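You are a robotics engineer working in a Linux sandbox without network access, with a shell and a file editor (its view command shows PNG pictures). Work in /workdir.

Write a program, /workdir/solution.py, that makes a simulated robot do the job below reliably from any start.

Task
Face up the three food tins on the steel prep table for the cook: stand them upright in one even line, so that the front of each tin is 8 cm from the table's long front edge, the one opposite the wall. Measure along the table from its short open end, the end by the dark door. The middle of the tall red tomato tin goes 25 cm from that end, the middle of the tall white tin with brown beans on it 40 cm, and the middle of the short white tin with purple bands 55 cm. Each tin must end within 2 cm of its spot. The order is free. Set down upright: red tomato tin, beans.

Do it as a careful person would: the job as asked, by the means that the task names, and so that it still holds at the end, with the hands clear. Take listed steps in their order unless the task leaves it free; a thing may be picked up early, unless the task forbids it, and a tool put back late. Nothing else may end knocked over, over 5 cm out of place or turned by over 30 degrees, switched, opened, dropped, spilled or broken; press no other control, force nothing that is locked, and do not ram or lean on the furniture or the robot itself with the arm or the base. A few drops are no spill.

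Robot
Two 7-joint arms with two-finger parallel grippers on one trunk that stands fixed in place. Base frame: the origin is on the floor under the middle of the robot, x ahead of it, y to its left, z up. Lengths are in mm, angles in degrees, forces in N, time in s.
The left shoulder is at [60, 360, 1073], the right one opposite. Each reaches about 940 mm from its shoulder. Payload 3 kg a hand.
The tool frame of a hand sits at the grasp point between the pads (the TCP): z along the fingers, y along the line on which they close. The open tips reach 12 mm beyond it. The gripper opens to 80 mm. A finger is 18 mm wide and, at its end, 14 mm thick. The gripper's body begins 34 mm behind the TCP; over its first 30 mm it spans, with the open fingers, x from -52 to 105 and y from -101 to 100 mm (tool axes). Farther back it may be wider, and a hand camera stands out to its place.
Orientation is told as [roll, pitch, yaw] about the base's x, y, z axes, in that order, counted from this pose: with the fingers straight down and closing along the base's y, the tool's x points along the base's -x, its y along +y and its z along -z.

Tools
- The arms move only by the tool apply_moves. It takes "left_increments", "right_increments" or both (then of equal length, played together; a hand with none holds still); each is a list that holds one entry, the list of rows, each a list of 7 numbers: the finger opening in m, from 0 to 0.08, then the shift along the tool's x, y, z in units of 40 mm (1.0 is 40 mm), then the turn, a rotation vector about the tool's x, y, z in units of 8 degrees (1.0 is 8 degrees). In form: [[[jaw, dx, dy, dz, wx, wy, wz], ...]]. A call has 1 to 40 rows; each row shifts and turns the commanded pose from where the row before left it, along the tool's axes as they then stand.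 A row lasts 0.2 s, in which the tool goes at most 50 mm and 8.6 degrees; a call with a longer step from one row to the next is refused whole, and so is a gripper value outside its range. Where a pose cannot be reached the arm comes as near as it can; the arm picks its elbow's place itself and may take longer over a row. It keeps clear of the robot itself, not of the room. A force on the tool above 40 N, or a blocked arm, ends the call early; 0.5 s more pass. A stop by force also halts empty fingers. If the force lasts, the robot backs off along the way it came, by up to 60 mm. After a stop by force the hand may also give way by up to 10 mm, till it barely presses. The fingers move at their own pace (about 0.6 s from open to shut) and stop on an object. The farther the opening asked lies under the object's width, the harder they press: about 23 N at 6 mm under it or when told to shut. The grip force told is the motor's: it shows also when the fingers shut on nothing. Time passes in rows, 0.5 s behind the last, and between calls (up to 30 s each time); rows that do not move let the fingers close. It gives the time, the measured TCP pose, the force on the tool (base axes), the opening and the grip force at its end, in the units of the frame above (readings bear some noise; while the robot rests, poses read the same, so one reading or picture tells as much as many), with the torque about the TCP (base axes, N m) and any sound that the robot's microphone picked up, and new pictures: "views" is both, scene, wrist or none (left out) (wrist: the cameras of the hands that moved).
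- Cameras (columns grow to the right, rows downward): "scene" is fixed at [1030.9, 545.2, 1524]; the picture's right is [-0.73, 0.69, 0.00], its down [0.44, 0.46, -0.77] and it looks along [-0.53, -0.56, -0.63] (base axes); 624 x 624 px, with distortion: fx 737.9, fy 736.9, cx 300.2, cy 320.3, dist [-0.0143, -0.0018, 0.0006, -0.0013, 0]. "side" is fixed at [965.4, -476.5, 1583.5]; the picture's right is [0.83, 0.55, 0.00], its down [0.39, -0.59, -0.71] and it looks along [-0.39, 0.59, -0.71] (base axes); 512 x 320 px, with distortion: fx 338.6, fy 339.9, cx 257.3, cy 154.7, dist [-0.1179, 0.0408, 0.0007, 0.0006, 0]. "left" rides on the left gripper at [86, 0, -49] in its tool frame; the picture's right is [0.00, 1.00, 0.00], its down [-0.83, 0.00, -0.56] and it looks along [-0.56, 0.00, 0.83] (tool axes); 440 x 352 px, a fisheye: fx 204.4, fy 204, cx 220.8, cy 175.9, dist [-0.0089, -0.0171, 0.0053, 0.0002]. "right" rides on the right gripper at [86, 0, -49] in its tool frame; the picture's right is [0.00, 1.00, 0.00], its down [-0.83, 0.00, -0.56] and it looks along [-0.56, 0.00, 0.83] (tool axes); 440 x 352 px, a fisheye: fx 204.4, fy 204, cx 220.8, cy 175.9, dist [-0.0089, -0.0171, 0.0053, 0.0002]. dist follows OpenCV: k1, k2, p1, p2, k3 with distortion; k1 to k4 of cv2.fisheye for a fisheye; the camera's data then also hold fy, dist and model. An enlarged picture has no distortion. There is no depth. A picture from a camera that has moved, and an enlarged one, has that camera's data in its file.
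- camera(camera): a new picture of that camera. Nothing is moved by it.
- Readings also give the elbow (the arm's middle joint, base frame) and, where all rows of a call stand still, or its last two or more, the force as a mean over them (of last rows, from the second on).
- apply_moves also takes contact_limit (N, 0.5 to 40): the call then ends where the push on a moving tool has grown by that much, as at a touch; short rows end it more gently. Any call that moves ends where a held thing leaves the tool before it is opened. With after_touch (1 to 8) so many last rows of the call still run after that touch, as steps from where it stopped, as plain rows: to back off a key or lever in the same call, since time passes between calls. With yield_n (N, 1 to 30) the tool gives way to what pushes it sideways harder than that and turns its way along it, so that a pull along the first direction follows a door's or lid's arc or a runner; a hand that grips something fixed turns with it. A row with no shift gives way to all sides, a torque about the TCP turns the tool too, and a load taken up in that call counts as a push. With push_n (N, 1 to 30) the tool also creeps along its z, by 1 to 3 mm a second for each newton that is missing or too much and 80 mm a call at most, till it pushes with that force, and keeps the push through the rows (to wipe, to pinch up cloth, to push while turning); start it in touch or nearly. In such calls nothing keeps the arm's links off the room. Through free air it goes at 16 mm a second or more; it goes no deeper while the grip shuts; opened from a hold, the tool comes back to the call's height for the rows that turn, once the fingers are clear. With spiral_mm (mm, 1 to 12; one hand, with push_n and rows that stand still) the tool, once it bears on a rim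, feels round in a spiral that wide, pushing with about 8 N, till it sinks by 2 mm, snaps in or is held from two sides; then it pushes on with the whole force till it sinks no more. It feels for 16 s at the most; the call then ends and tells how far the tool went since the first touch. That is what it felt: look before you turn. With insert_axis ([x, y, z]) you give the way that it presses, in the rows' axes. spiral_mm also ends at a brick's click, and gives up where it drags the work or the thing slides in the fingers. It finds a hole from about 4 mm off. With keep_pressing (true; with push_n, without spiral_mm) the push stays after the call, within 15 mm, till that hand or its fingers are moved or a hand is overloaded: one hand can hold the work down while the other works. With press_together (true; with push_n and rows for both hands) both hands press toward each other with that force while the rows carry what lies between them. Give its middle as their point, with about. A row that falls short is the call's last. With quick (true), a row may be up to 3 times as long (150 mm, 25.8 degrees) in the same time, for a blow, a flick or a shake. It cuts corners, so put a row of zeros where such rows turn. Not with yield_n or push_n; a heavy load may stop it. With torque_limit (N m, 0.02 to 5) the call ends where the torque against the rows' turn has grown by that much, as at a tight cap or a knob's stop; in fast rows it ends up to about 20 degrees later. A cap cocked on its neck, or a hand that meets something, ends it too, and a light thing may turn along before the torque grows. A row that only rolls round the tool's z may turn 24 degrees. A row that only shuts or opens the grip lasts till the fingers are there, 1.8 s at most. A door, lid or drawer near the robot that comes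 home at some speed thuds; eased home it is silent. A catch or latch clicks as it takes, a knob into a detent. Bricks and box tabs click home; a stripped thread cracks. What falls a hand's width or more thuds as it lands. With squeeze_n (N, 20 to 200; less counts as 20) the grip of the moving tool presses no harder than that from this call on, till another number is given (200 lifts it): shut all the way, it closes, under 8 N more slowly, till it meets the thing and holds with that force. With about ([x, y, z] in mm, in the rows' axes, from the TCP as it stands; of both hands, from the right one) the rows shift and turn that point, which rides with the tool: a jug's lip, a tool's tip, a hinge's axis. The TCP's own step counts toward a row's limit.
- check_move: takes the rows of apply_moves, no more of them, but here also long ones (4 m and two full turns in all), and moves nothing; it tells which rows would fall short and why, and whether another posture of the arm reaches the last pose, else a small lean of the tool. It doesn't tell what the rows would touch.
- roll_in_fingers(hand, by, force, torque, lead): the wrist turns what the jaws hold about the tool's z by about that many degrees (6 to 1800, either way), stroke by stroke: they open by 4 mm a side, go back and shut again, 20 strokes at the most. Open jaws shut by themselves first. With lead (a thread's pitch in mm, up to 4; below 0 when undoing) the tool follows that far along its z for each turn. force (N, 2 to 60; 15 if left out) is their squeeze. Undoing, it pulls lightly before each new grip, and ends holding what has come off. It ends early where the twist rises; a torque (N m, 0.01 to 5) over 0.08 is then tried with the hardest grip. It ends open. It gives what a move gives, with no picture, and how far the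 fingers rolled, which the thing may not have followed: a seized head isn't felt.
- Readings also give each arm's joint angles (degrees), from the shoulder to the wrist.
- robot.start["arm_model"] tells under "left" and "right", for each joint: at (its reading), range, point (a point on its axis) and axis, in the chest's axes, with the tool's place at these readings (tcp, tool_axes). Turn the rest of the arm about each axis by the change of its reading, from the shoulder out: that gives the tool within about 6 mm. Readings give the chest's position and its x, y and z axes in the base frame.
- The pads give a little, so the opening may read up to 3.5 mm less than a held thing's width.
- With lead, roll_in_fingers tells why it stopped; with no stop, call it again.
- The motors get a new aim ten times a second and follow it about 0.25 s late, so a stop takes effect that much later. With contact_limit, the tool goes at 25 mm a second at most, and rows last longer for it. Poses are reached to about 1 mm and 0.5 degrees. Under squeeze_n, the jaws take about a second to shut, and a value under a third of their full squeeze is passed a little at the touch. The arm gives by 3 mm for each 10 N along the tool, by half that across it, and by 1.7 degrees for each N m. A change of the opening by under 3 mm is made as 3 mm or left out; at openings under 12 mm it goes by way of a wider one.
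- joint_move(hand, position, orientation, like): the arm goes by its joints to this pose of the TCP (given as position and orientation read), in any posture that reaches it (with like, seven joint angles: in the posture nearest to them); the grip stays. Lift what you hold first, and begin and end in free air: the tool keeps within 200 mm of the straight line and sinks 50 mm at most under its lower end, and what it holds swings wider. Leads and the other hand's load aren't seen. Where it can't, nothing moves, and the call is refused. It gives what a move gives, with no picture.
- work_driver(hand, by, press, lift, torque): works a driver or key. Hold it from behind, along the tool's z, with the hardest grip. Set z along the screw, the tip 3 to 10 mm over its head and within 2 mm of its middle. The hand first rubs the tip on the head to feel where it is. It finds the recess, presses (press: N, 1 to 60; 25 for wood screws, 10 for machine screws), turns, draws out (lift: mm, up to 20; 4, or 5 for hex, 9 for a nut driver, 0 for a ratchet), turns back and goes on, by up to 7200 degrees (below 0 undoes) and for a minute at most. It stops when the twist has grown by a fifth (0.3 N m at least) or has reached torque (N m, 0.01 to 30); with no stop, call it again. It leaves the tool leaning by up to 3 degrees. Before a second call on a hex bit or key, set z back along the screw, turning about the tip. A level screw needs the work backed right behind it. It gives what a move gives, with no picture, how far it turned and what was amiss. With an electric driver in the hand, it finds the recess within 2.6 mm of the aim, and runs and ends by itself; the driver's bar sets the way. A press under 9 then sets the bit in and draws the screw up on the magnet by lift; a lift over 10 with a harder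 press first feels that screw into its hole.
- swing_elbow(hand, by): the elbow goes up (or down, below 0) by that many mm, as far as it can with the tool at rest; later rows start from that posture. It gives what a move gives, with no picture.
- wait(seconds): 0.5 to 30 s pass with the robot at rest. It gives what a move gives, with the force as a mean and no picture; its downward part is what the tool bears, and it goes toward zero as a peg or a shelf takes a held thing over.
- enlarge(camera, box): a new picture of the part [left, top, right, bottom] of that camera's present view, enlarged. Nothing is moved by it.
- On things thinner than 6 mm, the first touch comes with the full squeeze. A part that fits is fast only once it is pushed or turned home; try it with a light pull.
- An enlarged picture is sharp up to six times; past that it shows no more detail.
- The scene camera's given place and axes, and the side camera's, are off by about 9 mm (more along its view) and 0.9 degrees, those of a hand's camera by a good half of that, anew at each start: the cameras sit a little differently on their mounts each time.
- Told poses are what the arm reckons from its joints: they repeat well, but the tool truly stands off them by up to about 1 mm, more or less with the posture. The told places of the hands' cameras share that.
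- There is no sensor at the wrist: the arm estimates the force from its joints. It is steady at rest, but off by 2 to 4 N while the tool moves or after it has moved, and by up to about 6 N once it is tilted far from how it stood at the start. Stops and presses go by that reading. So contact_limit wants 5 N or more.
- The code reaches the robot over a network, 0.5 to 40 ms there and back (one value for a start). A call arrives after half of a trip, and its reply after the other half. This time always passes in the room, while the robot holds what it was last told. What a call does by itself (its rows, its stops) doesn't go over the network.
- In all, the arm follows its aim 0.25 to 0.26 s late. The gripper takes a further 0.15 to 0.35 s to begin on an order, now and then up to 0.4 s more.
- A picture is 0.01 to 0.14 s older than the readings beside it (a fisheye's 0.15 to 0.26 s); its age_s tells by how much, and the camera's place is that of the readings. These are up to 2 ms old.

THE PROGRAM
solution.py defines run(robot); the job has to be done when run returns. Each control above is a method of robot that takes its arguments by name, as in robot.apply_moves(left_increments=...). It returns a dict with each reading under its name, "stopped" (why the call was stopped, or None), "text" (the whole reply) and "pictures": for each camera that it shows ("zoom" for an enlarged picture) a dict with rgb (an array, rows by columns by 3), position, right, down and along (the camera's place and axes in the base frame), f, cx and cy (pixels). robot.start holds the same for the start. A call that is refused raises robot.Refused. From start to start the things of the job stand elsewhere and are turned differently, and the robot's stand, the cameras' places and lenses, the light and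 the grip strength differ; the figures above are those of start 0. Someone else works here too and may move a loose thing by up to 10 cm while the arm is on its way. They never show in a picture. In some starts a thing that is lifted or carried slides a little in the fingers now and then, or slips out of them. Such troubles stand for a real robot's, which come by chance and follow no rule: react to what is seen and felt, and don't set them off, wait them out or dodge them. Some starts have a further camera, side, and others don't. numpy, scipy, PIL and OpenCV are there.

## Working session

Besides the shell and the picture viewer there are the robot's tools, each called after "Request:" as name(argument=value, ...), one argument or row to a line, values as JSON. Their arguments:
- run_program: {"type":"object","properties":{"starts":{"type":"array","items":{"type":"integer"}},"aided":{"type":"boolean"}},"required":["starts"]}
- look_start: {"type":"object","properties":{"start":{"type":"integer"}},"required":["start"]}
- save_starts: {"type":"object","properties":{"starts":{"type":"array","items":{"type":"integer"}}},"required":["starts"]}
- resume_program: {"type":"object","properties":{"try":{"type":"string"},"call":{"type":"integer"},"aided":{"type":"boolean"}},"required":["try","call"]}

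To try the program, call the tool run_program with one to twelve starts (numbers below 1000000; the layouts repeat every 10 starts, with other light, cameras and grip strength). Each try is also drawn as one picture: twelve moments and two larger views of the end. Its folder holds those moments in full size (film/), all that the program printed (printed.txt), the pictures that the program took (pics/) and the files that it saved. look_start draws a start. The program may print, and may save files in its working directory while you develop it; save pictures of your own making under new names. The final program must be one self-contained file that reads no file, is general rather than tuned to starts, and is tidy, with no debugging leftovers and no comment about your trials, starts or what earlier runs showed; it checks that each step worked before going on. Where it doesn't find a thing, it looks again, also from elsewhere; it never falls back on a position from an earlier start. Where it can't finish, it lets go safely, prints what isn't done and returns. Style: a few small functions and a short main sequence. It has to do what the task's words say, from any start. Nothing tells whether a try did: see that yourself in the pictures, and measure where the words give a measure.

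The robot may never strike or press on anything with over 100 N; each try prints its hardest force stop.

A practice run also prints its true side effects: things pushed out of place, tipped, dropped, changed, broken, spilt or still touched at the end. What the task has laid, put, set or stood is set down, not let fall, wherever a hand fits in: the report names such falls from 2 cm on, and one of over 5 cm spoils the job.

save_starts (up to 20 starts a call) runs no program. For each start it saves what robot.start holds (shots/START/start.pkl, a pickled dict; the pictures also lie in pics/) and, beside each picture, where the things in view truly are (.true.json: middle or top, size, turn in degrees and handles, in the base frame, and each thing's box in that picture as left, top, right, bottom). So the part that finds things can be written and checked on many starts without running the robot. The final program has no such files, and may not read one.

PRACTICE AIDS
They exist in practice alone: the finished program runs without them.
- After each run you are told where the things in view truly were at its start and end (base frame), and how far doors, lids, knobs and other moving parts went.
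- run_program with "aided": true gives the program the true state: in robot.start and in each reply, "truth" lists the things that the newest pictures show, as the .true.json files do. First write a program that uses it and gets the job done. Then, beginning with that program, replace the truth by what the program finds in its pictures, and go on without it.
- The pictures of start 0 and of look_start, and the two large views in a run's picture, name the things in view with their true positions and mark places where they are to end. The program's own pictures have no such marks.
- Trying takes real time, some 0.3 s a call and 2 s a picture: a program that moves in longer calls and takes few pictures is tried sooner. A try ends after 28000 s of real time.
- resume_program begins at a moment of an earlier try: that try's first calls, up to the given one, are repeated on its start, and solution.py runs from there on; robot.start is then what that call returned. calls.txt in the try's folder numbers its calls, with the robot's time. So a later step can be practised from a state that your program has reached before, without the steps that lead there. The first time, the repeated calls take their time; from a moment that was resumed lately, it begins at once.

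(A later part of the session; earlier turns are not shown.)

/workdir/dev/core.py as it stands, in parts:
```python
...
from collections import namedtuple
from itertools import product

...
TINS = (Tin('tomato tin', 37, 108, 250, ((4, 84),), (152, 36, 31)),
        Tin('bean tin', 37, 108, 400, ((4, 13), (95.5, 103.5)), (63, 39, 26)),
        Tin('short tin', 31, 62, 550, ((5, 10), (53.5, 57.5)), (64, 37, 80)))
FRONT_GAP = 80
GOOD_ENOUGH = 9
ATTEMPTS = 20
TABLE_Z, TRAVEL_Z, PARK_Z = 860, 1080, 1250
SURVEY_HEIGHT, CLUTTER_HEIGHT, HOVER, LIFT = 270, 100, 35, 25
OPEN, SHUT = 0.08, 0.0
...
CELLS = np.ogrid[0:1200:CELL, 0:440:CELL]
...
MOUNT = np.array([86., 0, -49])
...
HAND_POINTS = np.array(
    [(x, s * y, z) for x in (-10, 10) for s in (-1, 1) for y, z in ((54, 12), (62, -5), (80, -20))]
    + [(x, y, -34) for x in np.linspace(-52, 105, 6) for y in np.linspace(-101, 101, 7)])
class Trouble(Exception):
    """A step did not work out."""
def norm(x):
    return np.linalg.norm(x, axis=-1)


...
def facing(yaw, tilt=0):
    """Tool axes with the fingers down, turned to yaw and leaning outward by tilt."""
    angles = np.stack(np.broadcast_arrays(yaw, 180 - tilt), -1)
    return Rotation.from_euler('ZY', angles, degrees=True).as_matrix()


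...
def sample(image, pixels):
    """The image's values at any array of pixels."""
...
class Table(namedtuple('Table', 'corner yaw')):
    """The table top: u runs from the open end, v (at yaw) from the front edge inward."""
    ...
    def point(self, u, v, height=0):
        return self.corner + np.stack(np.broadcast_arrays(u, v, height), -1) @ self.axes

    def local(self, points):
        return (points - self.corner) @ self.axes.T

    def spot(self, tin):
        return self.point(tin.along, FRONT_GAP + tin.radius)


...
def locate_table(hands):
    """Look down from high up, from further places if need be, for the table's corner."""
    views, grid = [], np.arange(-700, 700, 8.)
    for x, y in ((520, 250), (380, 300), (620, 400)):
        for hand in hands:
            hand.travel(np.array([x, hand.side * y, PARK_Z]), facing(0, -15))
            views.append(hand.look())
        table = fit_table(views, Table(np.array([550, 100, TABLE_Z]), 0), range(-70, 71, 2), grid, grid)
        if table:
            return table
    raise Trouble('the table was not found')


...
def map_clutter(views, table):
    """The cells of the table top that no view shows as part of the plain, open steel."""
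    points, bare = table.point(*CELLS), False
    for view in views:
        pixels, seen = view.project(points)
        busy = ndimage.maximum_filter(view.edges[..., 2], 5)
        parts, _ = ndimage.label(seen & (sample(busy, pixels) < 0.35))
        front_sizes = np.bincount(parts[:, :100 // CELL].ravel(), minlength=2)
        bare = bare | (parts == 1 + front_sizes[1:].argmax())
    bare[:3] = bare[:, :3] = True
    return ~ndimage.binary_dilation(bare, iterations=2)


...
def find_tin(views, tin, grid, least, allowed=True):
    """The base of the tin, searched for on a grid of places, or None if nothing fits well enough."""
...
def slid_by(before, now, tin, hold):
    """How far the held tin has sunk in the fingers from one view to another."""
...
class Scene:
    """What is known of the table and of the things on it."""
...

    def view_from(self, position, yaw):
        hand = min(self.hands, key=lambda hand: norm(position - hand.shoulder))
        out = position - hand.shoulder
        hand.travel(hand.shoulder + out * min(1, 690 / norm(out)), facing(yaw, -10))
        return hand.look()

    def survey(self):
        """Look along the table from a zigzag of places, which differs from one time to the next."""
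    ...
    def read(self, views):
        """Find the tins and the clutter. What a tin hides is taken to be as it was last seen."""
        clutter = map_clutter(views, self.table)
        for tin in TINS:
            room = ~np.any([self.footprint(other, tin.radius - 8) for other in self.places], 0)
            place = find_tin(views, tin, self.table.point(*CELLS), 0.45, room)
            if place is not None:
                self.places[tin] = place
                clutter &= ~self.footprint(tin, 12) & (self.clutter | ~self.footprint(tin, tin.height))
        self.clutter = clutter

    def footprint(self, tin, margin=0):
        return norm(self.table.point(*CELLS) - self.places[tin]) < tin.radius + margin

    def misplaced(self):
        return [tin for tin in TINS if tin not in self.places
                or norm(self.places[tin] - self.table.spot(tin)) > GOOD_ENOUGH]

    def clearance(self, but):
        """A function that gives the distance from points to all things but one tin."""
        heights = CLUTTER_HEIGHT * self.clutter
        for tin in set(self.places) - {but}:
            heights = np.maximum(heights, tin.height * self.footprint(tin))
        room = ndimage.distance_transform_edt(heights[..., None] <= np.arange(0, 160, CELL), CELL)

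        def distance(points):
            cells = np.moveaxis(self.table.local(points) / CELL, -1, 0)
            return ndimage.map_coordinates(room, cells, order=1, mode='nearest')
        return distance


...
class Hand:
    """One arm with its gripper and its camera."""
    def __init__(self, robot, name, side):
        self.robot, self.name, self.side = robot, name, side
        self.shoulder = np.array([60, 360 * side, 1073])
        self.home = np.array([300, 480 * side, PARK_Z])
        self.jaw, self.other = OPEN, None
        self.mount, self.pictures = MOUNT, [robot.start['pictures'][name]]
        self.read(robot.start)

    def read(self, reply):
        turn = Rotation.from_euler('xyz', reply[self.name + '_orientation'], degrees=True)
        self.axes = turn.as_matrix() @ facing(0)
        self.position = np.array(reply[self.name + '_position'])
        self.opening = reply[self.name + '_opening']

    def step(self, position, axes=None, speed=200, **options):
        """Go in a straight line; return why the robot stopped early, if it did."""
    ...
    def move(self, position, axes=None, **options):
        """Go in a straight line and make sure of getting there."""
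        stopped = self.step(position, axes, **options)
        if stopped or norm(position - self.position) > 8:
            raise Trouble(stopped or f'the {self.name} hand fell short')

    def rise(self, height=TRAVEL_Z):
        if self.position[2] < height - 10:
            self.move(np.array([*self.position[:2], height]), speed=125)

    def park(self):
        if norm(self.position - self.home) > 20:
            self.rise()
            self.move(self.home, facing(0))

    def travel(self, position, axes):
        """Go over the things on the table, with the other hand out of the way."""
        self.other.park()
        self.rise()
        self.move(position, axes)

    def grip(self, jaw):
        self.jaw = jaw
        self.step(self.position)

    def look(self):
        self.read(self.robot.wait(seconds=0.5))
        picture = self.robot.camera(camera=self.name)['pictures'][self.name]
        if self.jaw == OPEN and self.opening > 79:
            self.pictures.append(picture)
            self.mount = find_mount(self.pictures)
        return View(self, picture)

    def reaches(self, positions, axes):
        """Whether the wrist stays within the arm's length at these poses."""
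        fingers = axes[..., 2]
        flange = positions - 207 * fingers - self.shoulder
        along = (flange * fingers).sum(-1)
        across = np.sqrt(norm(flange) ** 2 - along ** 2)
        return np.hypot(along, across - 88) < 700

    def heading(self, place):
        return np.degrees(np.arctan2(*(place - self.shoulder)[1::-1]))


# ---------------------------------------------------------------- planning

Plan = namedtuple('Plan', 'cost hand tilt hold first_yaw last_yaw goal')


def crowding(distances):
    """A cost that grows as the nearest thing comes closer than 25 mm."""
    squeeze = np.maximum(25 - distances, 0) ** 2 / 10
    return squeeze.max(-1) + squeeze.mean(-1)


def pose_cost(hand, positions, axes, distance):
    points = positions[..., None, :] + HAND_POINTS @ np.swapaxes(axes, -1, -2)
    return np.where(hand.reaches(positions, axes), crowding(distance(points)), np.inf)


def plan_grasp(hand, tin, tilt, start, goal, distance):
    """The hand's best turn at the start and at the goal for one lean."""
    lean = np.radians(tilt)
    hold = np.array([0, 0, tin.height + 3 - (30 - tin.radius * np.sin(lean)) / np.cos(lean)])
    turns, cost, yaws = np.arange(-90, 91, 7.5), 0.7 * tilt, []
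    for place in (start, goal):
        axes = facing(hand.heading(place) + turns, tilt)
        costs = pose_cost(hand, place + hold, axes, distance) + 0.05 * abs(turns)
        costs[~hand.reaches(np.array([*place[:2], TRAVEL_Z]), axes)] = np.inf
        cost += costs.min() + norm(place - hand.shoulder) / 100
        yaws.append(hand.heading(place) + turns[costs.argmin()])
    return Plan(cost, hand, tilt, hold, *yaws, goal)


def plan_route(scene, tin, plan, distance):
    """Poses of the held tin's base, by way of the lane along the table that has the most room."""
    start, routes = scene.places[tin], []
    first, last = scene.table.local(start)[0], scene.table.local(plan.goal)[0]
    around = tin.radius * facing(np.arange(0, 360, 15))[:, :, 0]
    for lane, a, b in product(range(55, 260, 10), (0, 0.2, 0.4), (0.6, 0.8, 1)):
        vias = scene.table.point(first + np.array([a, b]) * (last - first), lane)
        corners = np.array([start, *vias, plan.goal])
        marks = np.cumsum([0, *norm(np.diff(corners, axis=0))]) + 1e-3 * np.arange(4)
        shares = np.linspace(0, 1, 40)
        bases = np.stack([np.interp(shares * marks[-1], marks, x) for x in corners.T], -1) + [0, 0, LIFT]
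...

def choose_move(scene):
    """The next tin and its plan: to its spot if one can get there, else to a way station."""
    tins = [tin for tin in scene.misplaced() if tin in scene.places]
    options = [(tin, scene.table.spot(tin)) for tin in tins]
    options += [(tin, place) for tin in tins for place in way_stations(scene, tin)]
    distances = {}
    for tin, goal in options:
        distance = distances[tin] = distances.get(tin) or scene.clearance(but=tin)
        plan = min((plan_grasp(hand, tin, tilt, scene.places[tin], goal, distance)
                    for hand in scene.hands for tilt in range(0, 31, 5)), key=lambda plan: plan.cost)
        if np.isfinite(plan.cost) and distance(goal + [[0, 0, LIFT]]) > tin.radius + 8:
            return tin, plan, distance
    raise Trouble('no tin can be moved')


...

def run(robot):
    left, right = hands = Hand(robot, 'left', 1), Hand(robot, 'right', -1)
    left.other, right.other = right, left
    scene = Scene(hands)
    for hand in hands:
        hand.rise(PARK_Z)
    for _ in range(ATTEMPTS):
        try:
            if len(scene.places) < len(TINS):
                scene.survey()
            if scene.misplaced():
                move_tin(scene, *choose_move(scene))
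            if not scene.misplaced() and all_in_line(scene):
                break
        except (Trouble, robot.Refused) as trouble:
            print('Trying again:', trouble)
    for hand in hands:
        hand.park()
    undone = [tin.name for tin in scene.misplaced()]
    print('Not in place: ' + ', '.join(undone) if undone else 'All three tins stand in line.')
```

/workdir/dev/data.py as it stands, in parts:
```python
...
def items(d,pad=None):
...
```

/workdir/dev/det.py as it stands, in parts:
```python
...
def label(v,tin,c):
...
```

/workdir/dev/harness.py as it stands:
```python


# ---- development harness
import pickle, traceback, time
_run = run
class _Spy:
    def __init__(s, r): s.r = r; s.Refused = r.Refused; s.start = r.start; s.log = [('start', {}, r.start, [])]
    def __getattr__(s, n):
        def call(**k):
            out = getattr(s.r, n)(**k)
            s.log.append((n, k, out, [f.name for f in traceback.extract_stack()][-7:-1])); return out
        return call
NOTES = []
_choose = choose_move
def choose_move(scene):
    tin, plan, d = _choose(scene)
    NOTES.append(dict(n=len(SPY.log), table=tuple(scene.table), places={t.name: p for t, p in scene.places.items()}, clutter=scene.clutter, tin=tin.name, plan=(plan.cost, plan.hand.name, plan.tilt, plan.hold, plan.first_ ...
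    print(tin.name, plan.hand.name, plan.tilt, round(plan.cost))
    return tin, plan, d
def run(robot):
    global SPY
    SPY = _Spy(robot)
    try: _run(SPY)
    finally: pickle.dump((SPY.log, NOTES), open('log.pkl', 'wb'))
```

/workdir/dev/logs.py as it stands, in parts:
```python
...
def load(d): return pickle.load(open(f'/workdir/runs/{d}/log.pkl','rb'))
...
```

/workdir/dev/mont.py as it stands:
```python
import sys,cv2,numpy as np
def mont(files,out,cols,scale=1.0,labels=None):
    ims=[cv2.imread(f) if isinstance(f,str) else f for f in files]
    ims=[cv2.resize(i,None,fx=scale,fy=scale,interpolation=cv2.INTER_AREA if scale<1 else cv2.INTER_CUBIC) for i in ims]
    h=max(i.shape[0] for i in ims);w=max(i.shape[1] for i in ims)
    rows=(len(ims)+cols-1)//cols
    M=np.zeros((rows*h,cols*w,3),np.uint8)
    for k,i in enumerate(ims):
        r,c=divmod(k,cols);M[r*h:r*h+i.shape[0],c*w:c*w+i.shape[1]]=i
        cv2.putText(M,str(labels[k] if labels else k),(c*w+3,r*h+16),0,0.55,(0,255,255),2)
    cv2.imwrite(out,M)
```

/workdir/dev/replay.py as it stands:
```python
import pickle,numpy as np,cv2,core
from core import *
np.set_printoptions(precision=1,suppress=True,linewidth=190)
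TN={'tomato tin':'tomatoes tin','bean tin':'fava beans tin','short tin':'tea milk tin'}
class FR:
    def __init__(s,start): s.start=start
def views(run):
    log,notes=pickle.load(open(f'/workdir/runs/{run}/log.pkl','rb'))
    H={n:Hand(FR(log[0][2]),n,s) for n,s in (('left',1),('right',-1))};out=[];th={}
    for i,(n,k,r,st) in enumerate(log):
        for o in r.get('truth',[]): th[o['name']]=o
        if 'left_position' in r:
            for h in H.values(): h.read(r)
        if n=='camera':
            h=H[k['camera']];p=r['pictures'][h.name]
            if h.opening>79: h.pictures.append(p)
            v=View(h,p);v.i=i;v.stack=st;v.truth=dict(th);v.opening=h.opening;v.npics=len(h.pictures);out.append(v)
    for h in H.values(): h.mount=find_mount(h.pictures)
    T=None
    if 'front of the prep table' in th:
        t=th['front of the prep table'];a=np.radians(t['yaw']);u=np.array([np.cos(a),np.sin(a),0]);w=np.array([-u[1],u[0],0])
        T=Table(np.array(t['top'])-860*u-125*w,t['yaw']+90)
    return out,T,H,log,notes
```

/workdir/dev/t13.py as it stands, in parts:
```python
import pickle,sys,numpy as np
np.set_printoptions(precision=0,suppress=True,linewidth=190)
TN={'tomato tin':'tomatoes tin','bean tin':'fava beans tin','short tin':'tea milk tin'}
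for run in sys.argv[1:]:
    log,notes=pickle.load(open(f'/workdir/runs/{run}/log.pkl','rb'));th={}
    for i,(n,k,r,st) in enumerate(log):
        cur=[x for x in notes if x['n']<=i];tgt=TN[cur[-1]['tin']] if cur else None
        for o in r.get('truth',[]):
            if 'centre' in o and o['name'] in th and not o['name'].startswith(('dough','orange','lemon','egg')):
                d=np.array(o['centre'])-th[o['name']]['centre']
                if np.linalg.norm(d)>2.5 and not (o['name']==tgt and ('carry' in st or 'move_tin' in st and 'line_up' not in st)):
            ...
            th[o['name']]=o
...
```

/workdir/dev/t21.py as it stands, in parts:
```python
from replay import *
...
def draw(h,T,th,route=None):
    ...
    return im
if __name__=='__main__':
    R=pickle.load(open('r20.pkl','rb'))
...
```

```bash
cd /workdir/dev && python - <<'EOF'
s=open('core.py').read()
s=s.replace('''        busy = ndimage.maximum_filter(view.edges[..., 2], 5)
        parts, _ = ndimage.label(seen & (sample(busy, pixels) < 0.35))
''','''        busy = sample(ndimage.maximum_filter(view.edges[..., 2], 5), pixels)
        parts, _ = ndimage.label(seen & (busy < 0.25 + np.percentile(busy[seen], 25)))
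''')
s=s.replace("        self.clutter = clutter\n","        self.clutter = ndimage.binary_opening(clutter, iterations=2)\n")
s=s.replace('''        self.mount, self.pictures = MOUNT, [robot.start['pictures'][name]]
''','''        self.mount, self.pictures = MOUNT, [robot.start['pictures'][name]]
        self.posture = list(robot.start[name + '_joint angles'])
''')
s=s.replace('''    def park(self):
        if norm(self.position - self.home) > 20:
            self.rise()
            self.move(self.home, facing(0))
''','''    def park(self):
        """Go out of the way, and there undo what the elbow has wandered."""
        if norm(self.position - self.home) > 20:
            self.rise()
            self.move(self.home, facing(0))
            self.read(self.robot.joint_move(hand=self.name, position=self.home.tolist(),
                                            orientation=[0, 0, 0], like=self.posture))
''')
s=s.replace('GOOD_ENOUGH = 9','GOOD_ENOUGH = 10')
a=s.index('# ---------------------------------------------------------------- planning')
s=s[:a]+'''# ---------------------------------------------------------------- planning

# hold: from the tin's base up to the grasp point; route: the poses of that base on the way
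Grasp = namedtuple('Grasp', 'cost hand tilt hold first_yaw last_yaw')
Move = namedtuple('Move', 'cost tin grasp route')


def cheapest(options):
    return min(options, key=lambda option: option[0])


def crowding(distances):
    """A cost that grows as the nearest thing comes closer than 25 mm."""
    squeeze = np.maximum(25 - distances, 0) ** 2 / 10
    return squeeze.max(-1) + squeeze.mean(-1)


def pose_cost(hand, positions, axes, distance):
    points = positions[..., None, :] + HAND_POINTS @ np.swapaxes(axes, -1, -2)
    return np.where(hand.reaches(positions, axes), crowding(distance(points)), np.inf)


def plan_grasp(hands, tin, start, goal, distance):
    """The hand, its lean, and its turns at the start and at the goal that leave the most room."""
    grasps, turns = [], np.arange(-90, 91, 7.5)
    for hand, tilt in product(hands, range(0, 31, 5)):
        lean = np.radians(tilt)
        hold = np.array([0, 0, tin.height + 3 - (30 - tin.radius * np.sin(lean)) / np.cos(lean)])
        cost, yaws = 0.7 * tilt, []
        for place in (start, goal):
            axes = facing(hand.heading(place) + turns, tilt)
            costs = pose_cost(hand, place + hold, axes, distance) + 0.05 * abs(turns)
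            costs[~hand.reaches(np.array([*place[:2], TRAVEL_Z]), axes)] = np.inf
            cost += costs.min() + norm(place - hand.shoulder) / 100
            yaws.append(hand.heading(place) + turns[costs.argmin()])
        grasps.append(Grasp(cost, hand, tilt, hold, *yaws))
    return cheapest(grasps)


def poses_along(corners, grasp, spacing):
    """Poses of the lifted tin's base along straight legs, with the hand turning evenly."""
    legs = [np.linspace(a, b, int(norm(b - a) / spacing) + 2)[1:]
            for a, b in zip(corners, corners[1:]) if norm(b - a) > 1]
    bases = np.concatenate([corners[:1], *legs])
    gone = np.cumsum(norm(np.diff(bases, axis=0)))
    yaws = np.interp(gone, [0, gone[-1]], [grasp.first_yaw, grasp.last_yaw])
    return bases[1:] + [0, 0, LIFT], facing(yaws, grasp.tilt), gone[-1]


def plan_route(table, tin, grasp, start, goal, distance):
    """The cost and the poses of the best way, over a lane that runs along the table."""
    first, last, routes = table.local(start)[0], table.local(goal)[0], []
    around = tin.radius * facing(np.arange(0, 360, 15))[:, :, 0]
    for lane, a, b in product(range(55, 260, 10), (0, 0.2, 0.4), (0.6, 0.8, 1)):
        corners = [start, *table.point(first + np.array([a, b]) * (last - first), lane), goal]
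        bases, axes, length = poses_along(corners, grasp, 10)
        costs = pose_cost(grasp.hand, bases + grasp.hold, axes, distance)
        costs += 2 * crowding(distance(bases[:, None] + around))
        routes.append((length * (1 + costs.mean()) / 20, corners))
    cost, corners = cheapest(routes)
    return cost, list(zip(*poses_along(corners, grasp, 110)[:2]))


def plan_move(scene, tin, wait):
    """A move to the tin's spot, or to a halt where it waits or changes hands."""
    table, start, distance = scene.table, scene.places[tin], scene.clearance(but=tin)
    spots = np.array([table.spot(other) for other in TINS])
    goal = table.spot(tin)

    def grasp_for(here, there):
        return plan_grasp(scene.hands, tin, here, there, distance)

    if wait or np.isinf(grasp_for(start, goal).cost):
        halts = [table.point(u, v) for u in range(300, 900, 50) for v in (80, 130, 180)]
        halts = [halt for halt in halts if scene.has_room(tin, halt) and norm(halt - start) > 50
                 and not (wait and norm(spots - halt).min() < 100)]
        if not halts:
            return Move(np.inf, tin, None, None)
        goal = min(halts, key=lambda halt: grasp_for(start, halt).cost + grasp_for(halt, goal).cost)
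    grasp = grasp_for(start, goal)
    cost, route = plan_route(table, tin, grasp, start, goal, distance)
    return Move(grasp.cost + cost + 300 * TINS.index(tin), tin, grasp, route)


def choose_move(scene):
    """Fill the line from the open end if the way is clear; if no spot is free, clear one."""
    tins = [tin for tin in scene.misplaced() if tin in scene.places]
    ready = [tin for tin in tins if scene.has_room(tin, scene.table.spot(tin))]
    blocking = [tin for tin in tins if any(norm(scene.places[tin] - scene.table.spot(other)) < 100
                                           for other in tins if other is not tin)]
    moves = [plan_move(scene, tin, wait=not ready) for tin in ready or blocking]
    if not moves or np.isinf(cheapest(moves).cost):
        raise Trouble('a tin is not found, out of reach or has no room')
    return cheapest(moves)


# ---------------------------------------------------------------- handling a tin

def line_up(table, tin, grasp, expected):
    """Hover over the tin until a fresh picture shows it centred between the fingers."""
    hand, aim, axes = grasp.hand, expected, facing(grasp.first_yaw, grasp.tilt)
    hand.travel(np.array([*aim[:2], TRAVEL_Z]), axes)
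    for _ in range(4):
        hand.move(aim + [0, 0, tin.height + HOVER], axes, contact_limit=10)
        u, v, _ = table.local(aim)
        place = find_tin([hand.look()], tin, table.point(*np.ogrid[u - 18:u + 19:2, v - 18:v + 19:2]), 0.8)
        if place is None or norm(place - expected) > 18:
            break
        if norm(place - aim) < 2.5:
            return place
        aim = place
    raise Trouble(f'the {tin.name} is not where it was seen')


def check_grip(hand, tin):
    if abs(hand.opening - 2 * tin.radius) > 4:
        raise Trouble(f'the {tin.name} is not in the fingers')


def carry(tin, grasp, route):
    """Carry the tin low and in short legs, and see after each that it still sits firmly."""
    hand = grasp.hand
    gripped = hand.look()
    lifted = hand.position - grasp.hold + [0, 0, LIFT]
    for i, (base, axes) in enumerate([(lifted, hand.axes), *route]):
        hand.move(base + grasp.hold, axes, speed=100 if i else 50)
        check_grip(hand, tin)
        if slid_by(gripped, hand.look(), tin, grasp.hold) > LIFT / 2:
            raise Trouble(f'the {tin.name} slides in the fingers')


def let_go(tin, grasp):
    """Lower whatever the hand holds till the table bears it, open, and rise clear of it."""
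    hand = grasp.hand
    if hand.jaw == SHUT:
        if hand.opening > 20:
            floor = np.array([*hand.position[:2], TABLE_Z + grasp.hold[2] - 8])
            hand.step(floor, speed=15, contact_limit=6)
        hand.grip(OPEN)
    hand.rise()


def move_tin(scene, move):
    tin, grasp, hand = move.tin, move.grasp, move.grasp.hand
    place = line_up(scene.table, tin, grasp, scene.places.pop(tin))
    try:
        hand.move(place + grasp.hold, contact_limit=8)
        hand.grip(SHUT)
        check_grip(hand, tin)
        carry(tin, grasp, move.route)
    finally:
        let_go(tin, grasp)


def run(robot):
    left, right = hands = Hand(robot, 'left', 1), Hand(robot, 'right', -1)
    left.other, right.other = right, left
    scene = Scene(hands)
    for _ in range(ATTEMPTS):
        try:
            scene.survey()
            if not scene.misplaced():
                break
            move_tin(scene, choose_move(scene))
        except (Trouble, robot.Refused) as trouble:
            print('Looking again:', trouble)
    for hand in hands:
        with suppress(Trouble, robot.Refused):
            hand.park()
    undone = [tin.name for tin in scene.misplaced()]
    print('Not in place: ' + ', '.join(undone) if undone else 'All three tins stand in line.')
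'''
s=s.replace('from itertools import product','from contextlib import suppress\nfrom itertools import product')
s=s.replace('''    def clearance(self, but):''','''    def has_room(self, tin, place):
        """Whether the tin can stand at a place without touching anything else."""
        others = [self.footprint(other) for other in self.places if other is not tin]
        under = norm(self.table.point(*CELLS) - place) < tin.radius + 10
        return not (under & np.any([self.clutter, *others], 0)).any()

    def clearance(self, but):''')
s=s.replace('''    views, grid = [], np.arange(-700, 700, 8.)
''','''    views, grid = [], np.arange(-700, 700, 8.)
    for hand in hands:
        hand.rise(PARK_Z)
''')
open('core.py','w').write(s)
h=open('harness.py').read()
a=h.index('def choose_move');b=h.index('def run(')
h=h[:a]+'''def choose_move(scene):
    m = _choose(scene); g = m.grasp
    NOTES.append(dict(n=len(SPY.log), table=tuple(scene.table), places={t.name: p for t, p in scene.places.items()}, clutter=scene.clutter, tin=m.tin.name, plan=(g.cost, g.hand.name, g.tilt, g.hold, g.first_yaw, g.last_yaw, m.route[-1][0]), route=[r[0] for r in m.route], cost=m.cost, mounts=[h.mount for h in scene.hands]))
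    print(m.tin.name[:4], g.hand.name[0], g.tilt, round(g.cost), round(m.cost))
    return m
'''+h[b:]
open('harness.py','w').write(h)
EOF
cat > t25.py <<'EOF'
from t21 import *
import time,sys
from multiprocessing import Pool
def one(run):
    V,T,H,log,notes=views(run);out=[]
    S=[v for v in V if 'survey' in v.stack and 'view_from' in v.stack][:7]
    sc=Scene(list(H.values()));sc.table=T;sc.read(S);th=S[-1].truth;routes=[]
    im=draw(sc.clutter,T,th)
    for _ in range(6):
        if not sc.misplaced():break
        t=time.process_time();m=choose_move(sc);g=m.grasp
        out.append(f'{run} {m.tin.name} {g.hand.name} tilt {g.tilt} yaw {g.first_yaw:.0f} {g.last_yaw:.0f} cost {g.cost:.0f} {m.cost-g.cost-300*TINS.index(m.tin):.0f} legs {len(m.route)} to {T.local(m.route[-1][0])[:2]} {time.process_time()-t:.1f}s')
        p=T.local(np.array([sc.places[m.tin]]+[r[0] for r in m.route]));cv2.polylines(im,[np.int32(np.c_[p[:,0]*.4,(440-p[:,1])*.4])],False,(0,160,0),1)
        sc.clutter&=~(sc.footprint(m.tin,80)&(T.local(T.point(*CELLS))[...,1]<290))
        sc.places[m.tin]=m.route[-1][0]-[0,0,LIFT]
    return out,im
if __name__=='__main__':
    cv2.setNumThreads(1)
    with Pool(2) as P: R=P.map(one,sys.argv[1:],1)
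    print('\n'.join(sum([r[0] for r in R],[])));mont([r[1] for r in R],'m.png',2,1.4,sys.argv[1:])
EOF
time python t25.py 006_start2{0..9}
```

```text
006_start20 tomato tin left tilt 20 yaw -4 -4 cost 31 25 legs 6 to [250. 117.] 0.6s
006_start20 bean tin left tilt 10 yaw -16 5 cost 23 8 legs 3 to [400. 117.] 0.4s
006_start20 short tin right tilt 30 yaw -4 30 cost 50 17 legs 4 to [550. 111.] 0.2s
006_start21 tomato tin right tilt 10 yaw 24 50 cost 52 28 legs 6 to [250. 117.] 0.5s
006_start21 bean tin right tilt 5 yaw 59 52 cost 22 7 legs 3 to [400. 117.] 0.3s
006_start21 short tin right tilt 30 yaw 21 77 cost 70 18 legs 3 to [550. 111.] 0.2s
006_start22 tomato tin right tilt 10 yaw 24 55 cost 26 32 legs 6 to [250. 117.] 0.6s
006_start22 bean tin right tilt 5 yaw 55 48 cost 20 8 legs 3 to [400. 117.] 0.4s
006_start22 short tin right tilt 30 yaw 6 80 cost 69 23 legs 6 to [550. 111.] 0.2s
006_start23 tomato tin right tilt 0 yaw 29 56 cost 17 22 legs 6 to [250. 117.] 0.6s
006_start23 bean tin right tilt 5 yaw 57 48 cost 19 8 legs 4 to [400. 117.] 0.4s
006_start23 short tin right tilt 30 yaw 30 78 cost 67 18 legs 4 to [550. 111.] 0.2s
006_start24 tomato tin right tilt 0 yaw 70 50 cost 21 20 legs 5 to [250. 117.] 0.4s
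006_start24 bean tin right tilt 5 yaw 43 52 cost 25 9 legs 3 to [400. 117.] 0.3s
006_start24 short tin right tilt 30 yaw 15 70 cost 52 10 legs 3 to [550. 111.] 0.2s
006_start25 tomato tin left tilt 20 yaw -25 -10 cost 77 44 legs 6 to [250. 117.] 0.5s
006_start25 bean tin left tilt 0 yaw 29 52 cost 24 9 legs 3 to [400. 117.] 0.3s
006_start25 short tin right tilt 30 yaw -29 36 cost 42 14 legs 3 to [550. 111.] 0.2s
006_start26 tomato tin right tilt 0 yaw -21 33 cost 14 27 legs 6 to [250. 117.] 0.5s
006_start26 bean tin right tilt 5 yaw 13 42 cost 15 10 legs 4 to [400. 117.] 0.3s
006_start26 short tin right tilt 30 yaw -14 31 cost 40 16 legs 4 to [550. 111.] 0.2s
006_start27 tomato tin right tilt 0 yaw 34 50 cost 19 23 legs 6 to [250. 117.] 0.6s
006_start27 bean tin right tilt 5 yaw 58 51 cost 21 7 legs 3 to [400. 117.] 0.3s
006_start27 short tin right tilt 30 yaw 11 76 cost 71 32 legs 4 to [550. 111.] 0.2s
006_start28 tomato tin right tilt 5 yaw 53 50 cost 19 22 legs 5 to [250. 117.] 0.3s
006_start28 bean tin right tilt 0 yaw 49 96 cost 22 12 legs 3 to [400. 117.] 0.3s
006_start28 short tin right tilt 30 yaw 23 76 cost 66 18 legs 4 to [550. 111.] 0.2s
006_start29 tomato tin right tilt 5 yaw 41 55 cost 18 23 legs 5 to [250. 117.] 0.5s
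006_start29 bean tin right tilt 5 yaw 56 48 cost 20 8 legs 3 to [400. 117.] 0.3s
006_start29 short tin right tilt 30 yaw 16 80 cost 68 20 legs 5 to [550. 111.] 0.2s
real	0m37.781s
user	1m10.223s
sys	0m3.262s
```

View /workdir/dev/m.png

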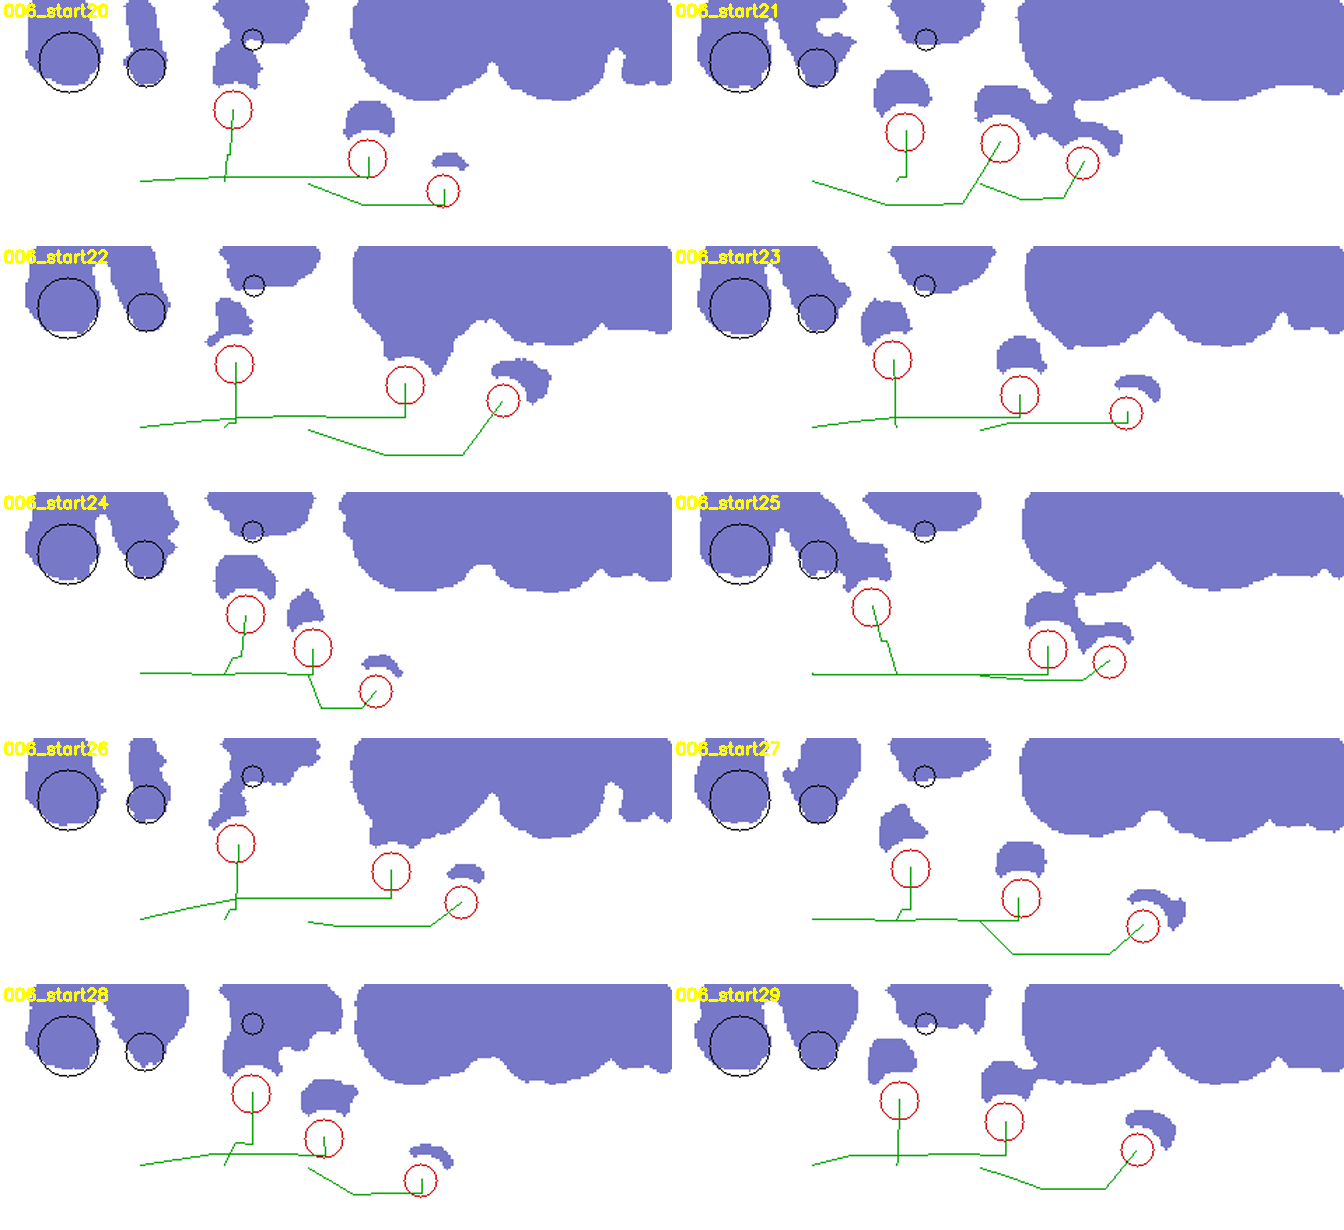

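```bash
cd /workdir/dev && python - <<'EOF'
s=open('core.py').read()
s=s.replace('''        """A function that gives the distance from points to all things but one tin."""
        heights = CLUTTER_HEIGHT * self.clutter
''','''        """A function that gives the distance from points to all things but one tin.

        Clutter close to that tin is mostly the patch that it hides, where only low things fit.
        """
        heights = self.clutter * np.where(self.footprint(but, 0.8 * but.height), but.height / 2, CLUTTER_HEIGHT)
''')
a=s.index('def plan_route');b=s.index('def plan_move')
s=s[:a]+'''def plan_route(table, tin, grasp, start, goal, distance):
    """The cost and the poses of the best way: straight, or over a lane along the table."""
    first, last = table.local(start)[0], table.local(goal)[0]
    around = tin.radius * facing(np.arange(0, 360, 15))[:, :, 0]
    ways, routes = [(0, [start, goal])], []
    for lane, a, b in product(range(55, 260, 10), (0, 0.2, 0.4), (0.6, 0.8, 1)):
        vias = table.point(first + np.array([a, b]) * (last - first), lane)
        ways.append((2 + max(0, 90 - lane) / 4, [start, *vias, goal]))
    for extra, corners in ways:
        bases, axes, length = poses_along(corners, grasp, 10)
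        costs = pose_cost(grasp.hand, bases + grasp.hold, axes, distance)
        costs += 2 * crowding(distance(bases[:, None] + around))
        routes.append((extra + length * (1 + costs.mean()) / 20, corners))
    cost, corners = cheapest(routes)
    return cost, list(zip(*poses_along(corners, grasp, 110)[:2]))


'''+s[b:]
open('core.py','w').write(s)
EOF
time python t25.py 006_start2{0..9}
```

```text
006_start20 tomato tin left tilt 20 yaw -34 -4 cost 29 27 legs 6 to [250. 117.] 0.6s
006_start20 bean tin left tilt 10 yaw -16 5 cost 23 8 legs 2 to [400. 117.] 0.3s
006_start20 short tin right tilt 0 yaw 11 45 cost 15 20 legs 4 to [550. 111.] 0.2s
006_start21 tomato tin right tilt 10 yaw 24 50 cost 22 30 legs 5 to [250. 117.] 0.5s
006_start21 bean tin right tilt 5 yaw 44 52 cost 21 9 legs 1 to [400. 117.] 0.3s
006_start21 short tin right tilt 20 yaw 21 85 cost 43 19 legs 4 to [550. 111.] 0.2s
006_start22 tomato tin right tilt 10 yaw 17 55 cost 22 34 legs 6 to [250. 117.] 0.6s
006_start22 bean tin right tilt 0 yaw 48 93 cost 17 9 legs 2 to [400. 117.] 0.3s
006_start22 short tin right tilt 25 yaw 6 80 cost 41 26 legs 4 to [550. 111.] 0.2s
006_start23 tomato tin right tilt 0 yaw 29 56 cost 14 24 legs 6 to [250. 117.] 0.6s
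006_start23 bean tin right tilt 0 yaw 57 93 cost 17 8 legs 2 to [400. 117.] 0.4s
006_start23 short tin right tilt 0 yaw 22 93 cost 18 20 legs 4 to [550. 111.] 0.2s
006_start24 tomato tin right tilt 0 yaw 85 50 cost 20 22 legs 5 to [250. 117.] 0.4s
006_start24 bean tin right tilt 5 yaw 35 52 cost 21 11 legs 3 to [400. 117.] 0.3s
006_start24 short tin right tilt 0 yaw 15 92 cost 18 17 legs 3 to [550. 111.] 0.2s
006_start25 tomato tin left tilt 20 yaw -40 -10 cost 29 42 legs 6 to [250. 117.] 0.6s
006_start25 bean tin left tilt 0 yaw 36 52 cost 22 9 legs 2 to [400. 117.] 0.4s
006_start25 short tin right tilt 0 yaw 1 51 cost 15 16 legs 3 to [550. 111.] 0.2s
006_start26 tomato tin right tilt 0 yaw -13 33 cost 11 29 legs 6 to [250. 117.] 0.6s
006_start26 bean tin right tilt 0 yaw 5 49 cost 11 11 legs 2 to [400. 117.] 0.4s
006_start26 short tin right tilt 0 yaw -36 46 cost 13 18 legs 4 to [550. 111.] 0.2s
006_start27 tomato tin right tilt 0 yaw 27 50 cost 14 25 legs 6 to [250. 117.] 0.6s
006_start27 bean tin right tilt 0 yaw 43 96 cost 17 9 legs 1 to [400. 117.] 0.4s
006_start27 short tin right tilt 30 yaw 11 76 cost 45 38 legs 5 to [550. 111.] 0.2s
006_start28 tomato tin right tilt 0 yaw 60 50 cost 16 24 legs 5 to [250. 117.] 0.4s
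006_start28 bean tin right tilt 0 yaw 41 96 cost 18 14 legs 3 to [400. 117.] 0.4s
006_start28 short tin right tilt 0 yaw 23 91 cost 19 24 legs 4 to [550. 111.] 0.2s
006_start29 tomato tin right tilt 0 yaw 33 55 cost 14 25 legs 5 to [250. 117.] 0.6s
006_start29 bean tin right tilt 0 yaw 49 93 cost 17 8 legs 2 to [400. 117.] 0.4s
006_start29 short tin right tilt 10 yaw 16 87 cost 29 23 legs 5 to [550. 111.] 0.2s
real	0m39.933s
user	1m13.906s
sys	0m3.617s
```

View /workdir/dev/m.png

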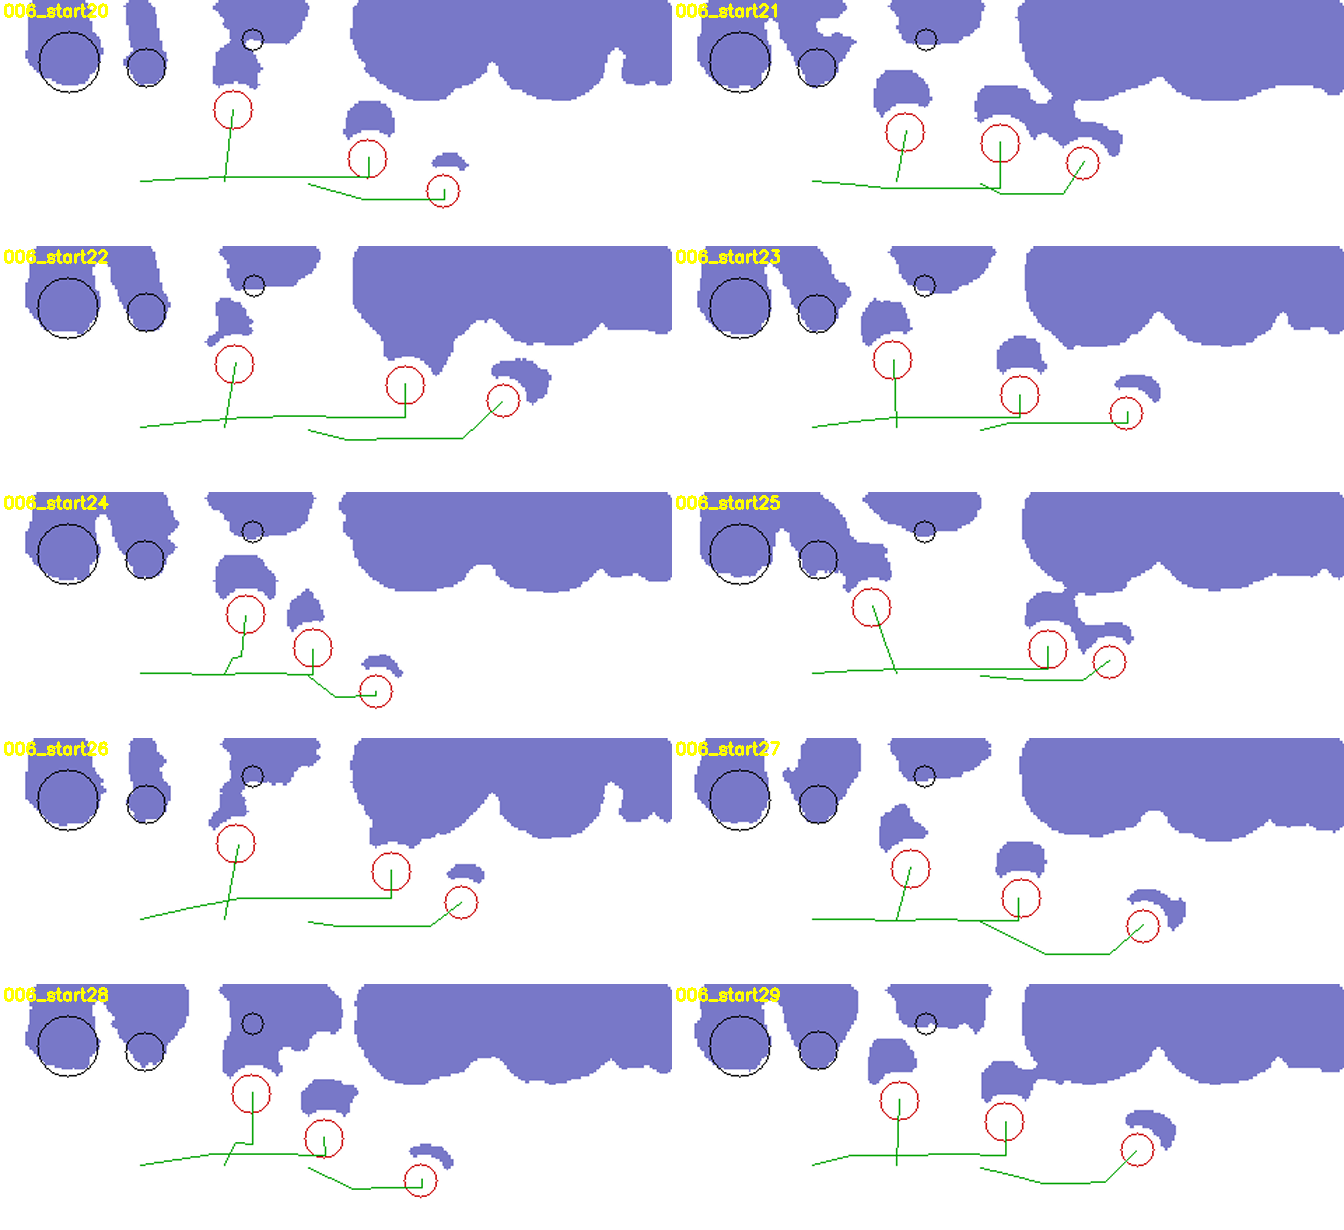

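```bash
cd /workdir/dev && cat core.py harness.py > ../solution.py && python -c "import ast;ast.parse(open('/workdir/solution.py').read())"
```

```text
(no output)
```

Request:
run_program(
  starts=[20,27],
  aided=true,
)

```text
start 20: the program ran to its end; ended at 264 s after 195 calls; force stops 0; side effects: none; picture: runs/007_start20/film.png
truly, at the start (base frame, mm): tomatoes tin middle [736.0, -96.0, 914.0], turned -155.0 degrees; front of the prep table top [705.0, -300.0, 860.0], turned -90.0 degrees; fava beans tin middle [823.0, 143.0, 914.0], turned 115.0 degrees; tea milk tin middle [679.0, -232.0, 891.0], turned 93.0 degrees; steel tumbler middle [900.0, 300.0, 910.0], turned -90.0 degrees; yoghurt jug middle [909.0, 437.0, 940.0], turned -150.0 degrees
truly, at the end (base frame, mm): tomatoes tin middle [699.0, 306.0, 914.0], turned -126.0 degrees; front of the prep table top [705.0, -300.0, 860.0], turned -90.0 degrees; fava beans tin middle [700.0, 156.0, 914.0], turned 144.0 degrees; tea milk tin middle [696.0, 8.0, 891.0], turned 127.0 degrees
truly, parts that move: mixer speed knob turns from 0 (shut) to 135 (open) degrees: 0 at the start, 0 to 0 on the way, 0 at the end; roti maker switch turns from -8 (shut) to 8 (open) degrees: -8 at the start, -8 to -8 on the way, -8 at the end; roti maker lid turns from 0 (shut) to 100 (open) degrees: 100 at the start, 100 to 100 on the way, 100 at the end
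toma l 20 29 57
bean l 10 24 332
shor r 0 15 628
All three tins stand in line.

start 27: the program ran to its end; ended at 262 s after 195 calls; force stops 0; side effects: none; picture: runs/007_start27/film.png
truly, at the start (base frame, mm): tomatoes tin middle [740.0, -127.0, 914.0], turned -172.0 degrees; front of the prep table top [887.0, -315.0, 860.0], turned -45.0 degrees; fava beans tin middle [638.0, 49.0, 914.0], turned -85.0 degrees; tea milk tin middle [859.0, -317.0, 891.0], turned -102.0 degrees; steel tumbler middle [601.0, 247.0, 910.0], turned -45.0 degrees; yoghurt jug middle [510.0, 351.0, 940.0], turned -105.0 degrees; roti maker switch middle [772.0, 147.0, 888.0], turned to -8.0 degrees (shut -8.0, open 8.0); mixer jar lid middle [728.0, 502.0, 1187.0], turned -135.0 degrees; mixer jar middle [711.0, 484.0, 1083.0], turned -135.0 degrees; mixer speed knob middle [661.0, 434.0, 922.0], turned to 0.0 degrees (shut 0.0, open 135.0); roti maker middle [889.0, 239.0, 902.0], turned -45.0 degrees; mixer grinder middle [728.0, 502.0, 939.0], turned -45.0 degrees
truly, at the end (base frame, mm): tomatoes tin middle [456.0, 113.0, 914.0], turned -156.0 degrees; front of the prep table top [887.0, -315.0, 860.0], turned -45.0 degrees; fava beans tin middle [562.0, 6.0, 914.0], turned -85.0 degrees; tea milk tin middle [665.0, -102.0, 891.0], turned -45.0 degrees; yoghurt jug middle [510.0, 351.0, 940.0], turned -105.0 degrees; mixer jar lid middle [728.0, 502.0, 1187.0], turned -135.0 degrees
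truly, parts that move: roti maker switch turns from -8 (shut) to 8 (open) degrees: -8 at the start, -8 to -8 on the way, -8 at the end; mixer speed knob turns from 0 (shut) to 135 (open) degrees: 0 at the start, 0 to 0 on the way, 0 at the end
toma r 0 15 41
bean r 0 15 325
shor r 15 30 655
All three tins stand in line.
```

```bash
cd /workdir/dev && cat > ev.py <<'EOF'
import pickle,sys,numpy as np
from core import Table,TINS,norm
np.set_printoptions(precision=0,suppress=True,linewidth=190)
TN={'tomato tin':'tomatoes tin','bean tin':'fava beans tin','short tin':'tea milk tin'}
for run in sys.argv[1:]:
    log,notes=pickle.load(open(f'{run}/log.pkl','rb'));th={};J=[];E=[]
    for i,(n,k,r,st) in enumerate(log):
        for o in r.get('truth',[]): th[o['name']]=o
        for h in ('left','right'):
            if h+'_joint angles' in r: J.append(r[h+'_joint angles']);E.append(r[h+'_elbow'][2])
    t=th['front of the prep table'];a=np.radians(t['yaw']);u=np.array([np.cos(a),np.sin(a),0]);w=np.array([-u[1],u[0],0])
    T=Table(np.array(t['top'])-860*u-125*w,t['yaw']+90);J=np.array(J)
    est=Table(*notes[0]['table']) if notes else T
    print(run[-12:],'err',*[(T.local(np.array(th[TN[x.name]]['centre']))-T.local(T.spot(x)))[:2] for x in TINS],'table',*[(T.local(est.spot(x))-T.local(T.spot(x)))[:2] for x in TINS[::2]],'|j1|,|j3|',abs(J[:,0]).max(),abs(J[:,2]).max(),'j7',J[:,6].min(),J[:,6].max(),'elbow',min(E))
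EOF
python ev.py ../runs/007_*; python t13.py 007_start20 007_start27; python - <<'EOF'
import pickle
log,_=pickle.load(open('/workdir/runs/007_start27/log.pkl','rb'))
for i,(n,k,r,st) in enumerate(log):
    if n=='joint_move':
        h=k['hand'];print(h,log[i-1][2][h+'_joint angles'],'->',r[h+'_joint angles'],round(r['t']-log[i-1][2]['t'],1))
EOF
```

```text
/007_start20 err [4. 2.] [4. 3.] [2. 5.] table [2. 3.] [3. 4.] |j1|,|j3| 35.4 41.4 j7 -31.8 36.7 elbow 1211.0
/007_start27 err [3. 6.] [3. 5.] [2. 8.] table [3. 5.] [3. 6.] |j1|,|j3| 77.2 93.9 j7 -62.9 57.7 elbow 1212.8
right [-1.3, -53.4, -14.0, 134.7, -11.0, 97.6, -11.3] -> [-13.6, -51.5, -7.3, 135.0, -5.7, 96.2, -18.9] 1.1
left [0.1, -53.5, -14.8, 134.7, -11.6, 98.0, -10.6] -> [-29.8, -51.0, 1.9, 135.1, 1.4, 95.8, -28.6] 1.6
right [-13.9, -51.3, -7.1, 134.9, -5.5, 96.1, -19.3] -> [-14.1, -51.5, -7.1, 135.0, -5.4, 96.2, -19.0] 1.5
left [-33.9, -51.6, 4.1, 135.2, 3.3, 96.3, -30.9] -> [-29.6, -51.0, 1.8, 135.2, 1.2, 95.7, -28.5] 0.9
right [-6.5, -52.0, -11.3, 134.7, -8.5, 96.9, -14.7] -> [-7.7, -52.0, -10.7, 134.8, -8.2, 97.0, -15.4] 0.7
left [-38.9, -51.6, 6.6, 135.3, 5.7, 96.3, -34.1] -> [-29.7, -50.9, 1.6, 135.1, 1.5, 95.9, -28.2] 1.0
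right [-7.8, -52.1, -10.7, 135.3, -8.3, 96.1, -15.4] -> [-7.8, -52.4, -10.5, 135.0, -8.3, 96.7, -15.3] 0.7
left [-39.2, -51.7, 7.1, 135.1, 5.7, 96.4, -34.3] -> [-29.7, -50.9, 1.8, 135.1, 1.3, 95.9, -28.3] 1.0
right [-38.5, -51.0, 6.8, 134.6, 5.4, 96.2, -33.9] -> [-13.6, -51.8, -7.2, 135.3, -5.8, 96.1, -19.0] 1.5
left [-34.0, -51.3, 4.2, 135.1, 3.3, 96.1, -31.1] -> [-29.8, -51.0, 1.9, 135.2, 1.3, 95.8, -28.4] 0.9
right [-26.9, -50.8, 0.1, 135.3, 0.1, 95.5, -26.9] -> [-14.3, -51.6, -6.9, 135.0, -5.4, 96.3, -19.2] 1.1
```

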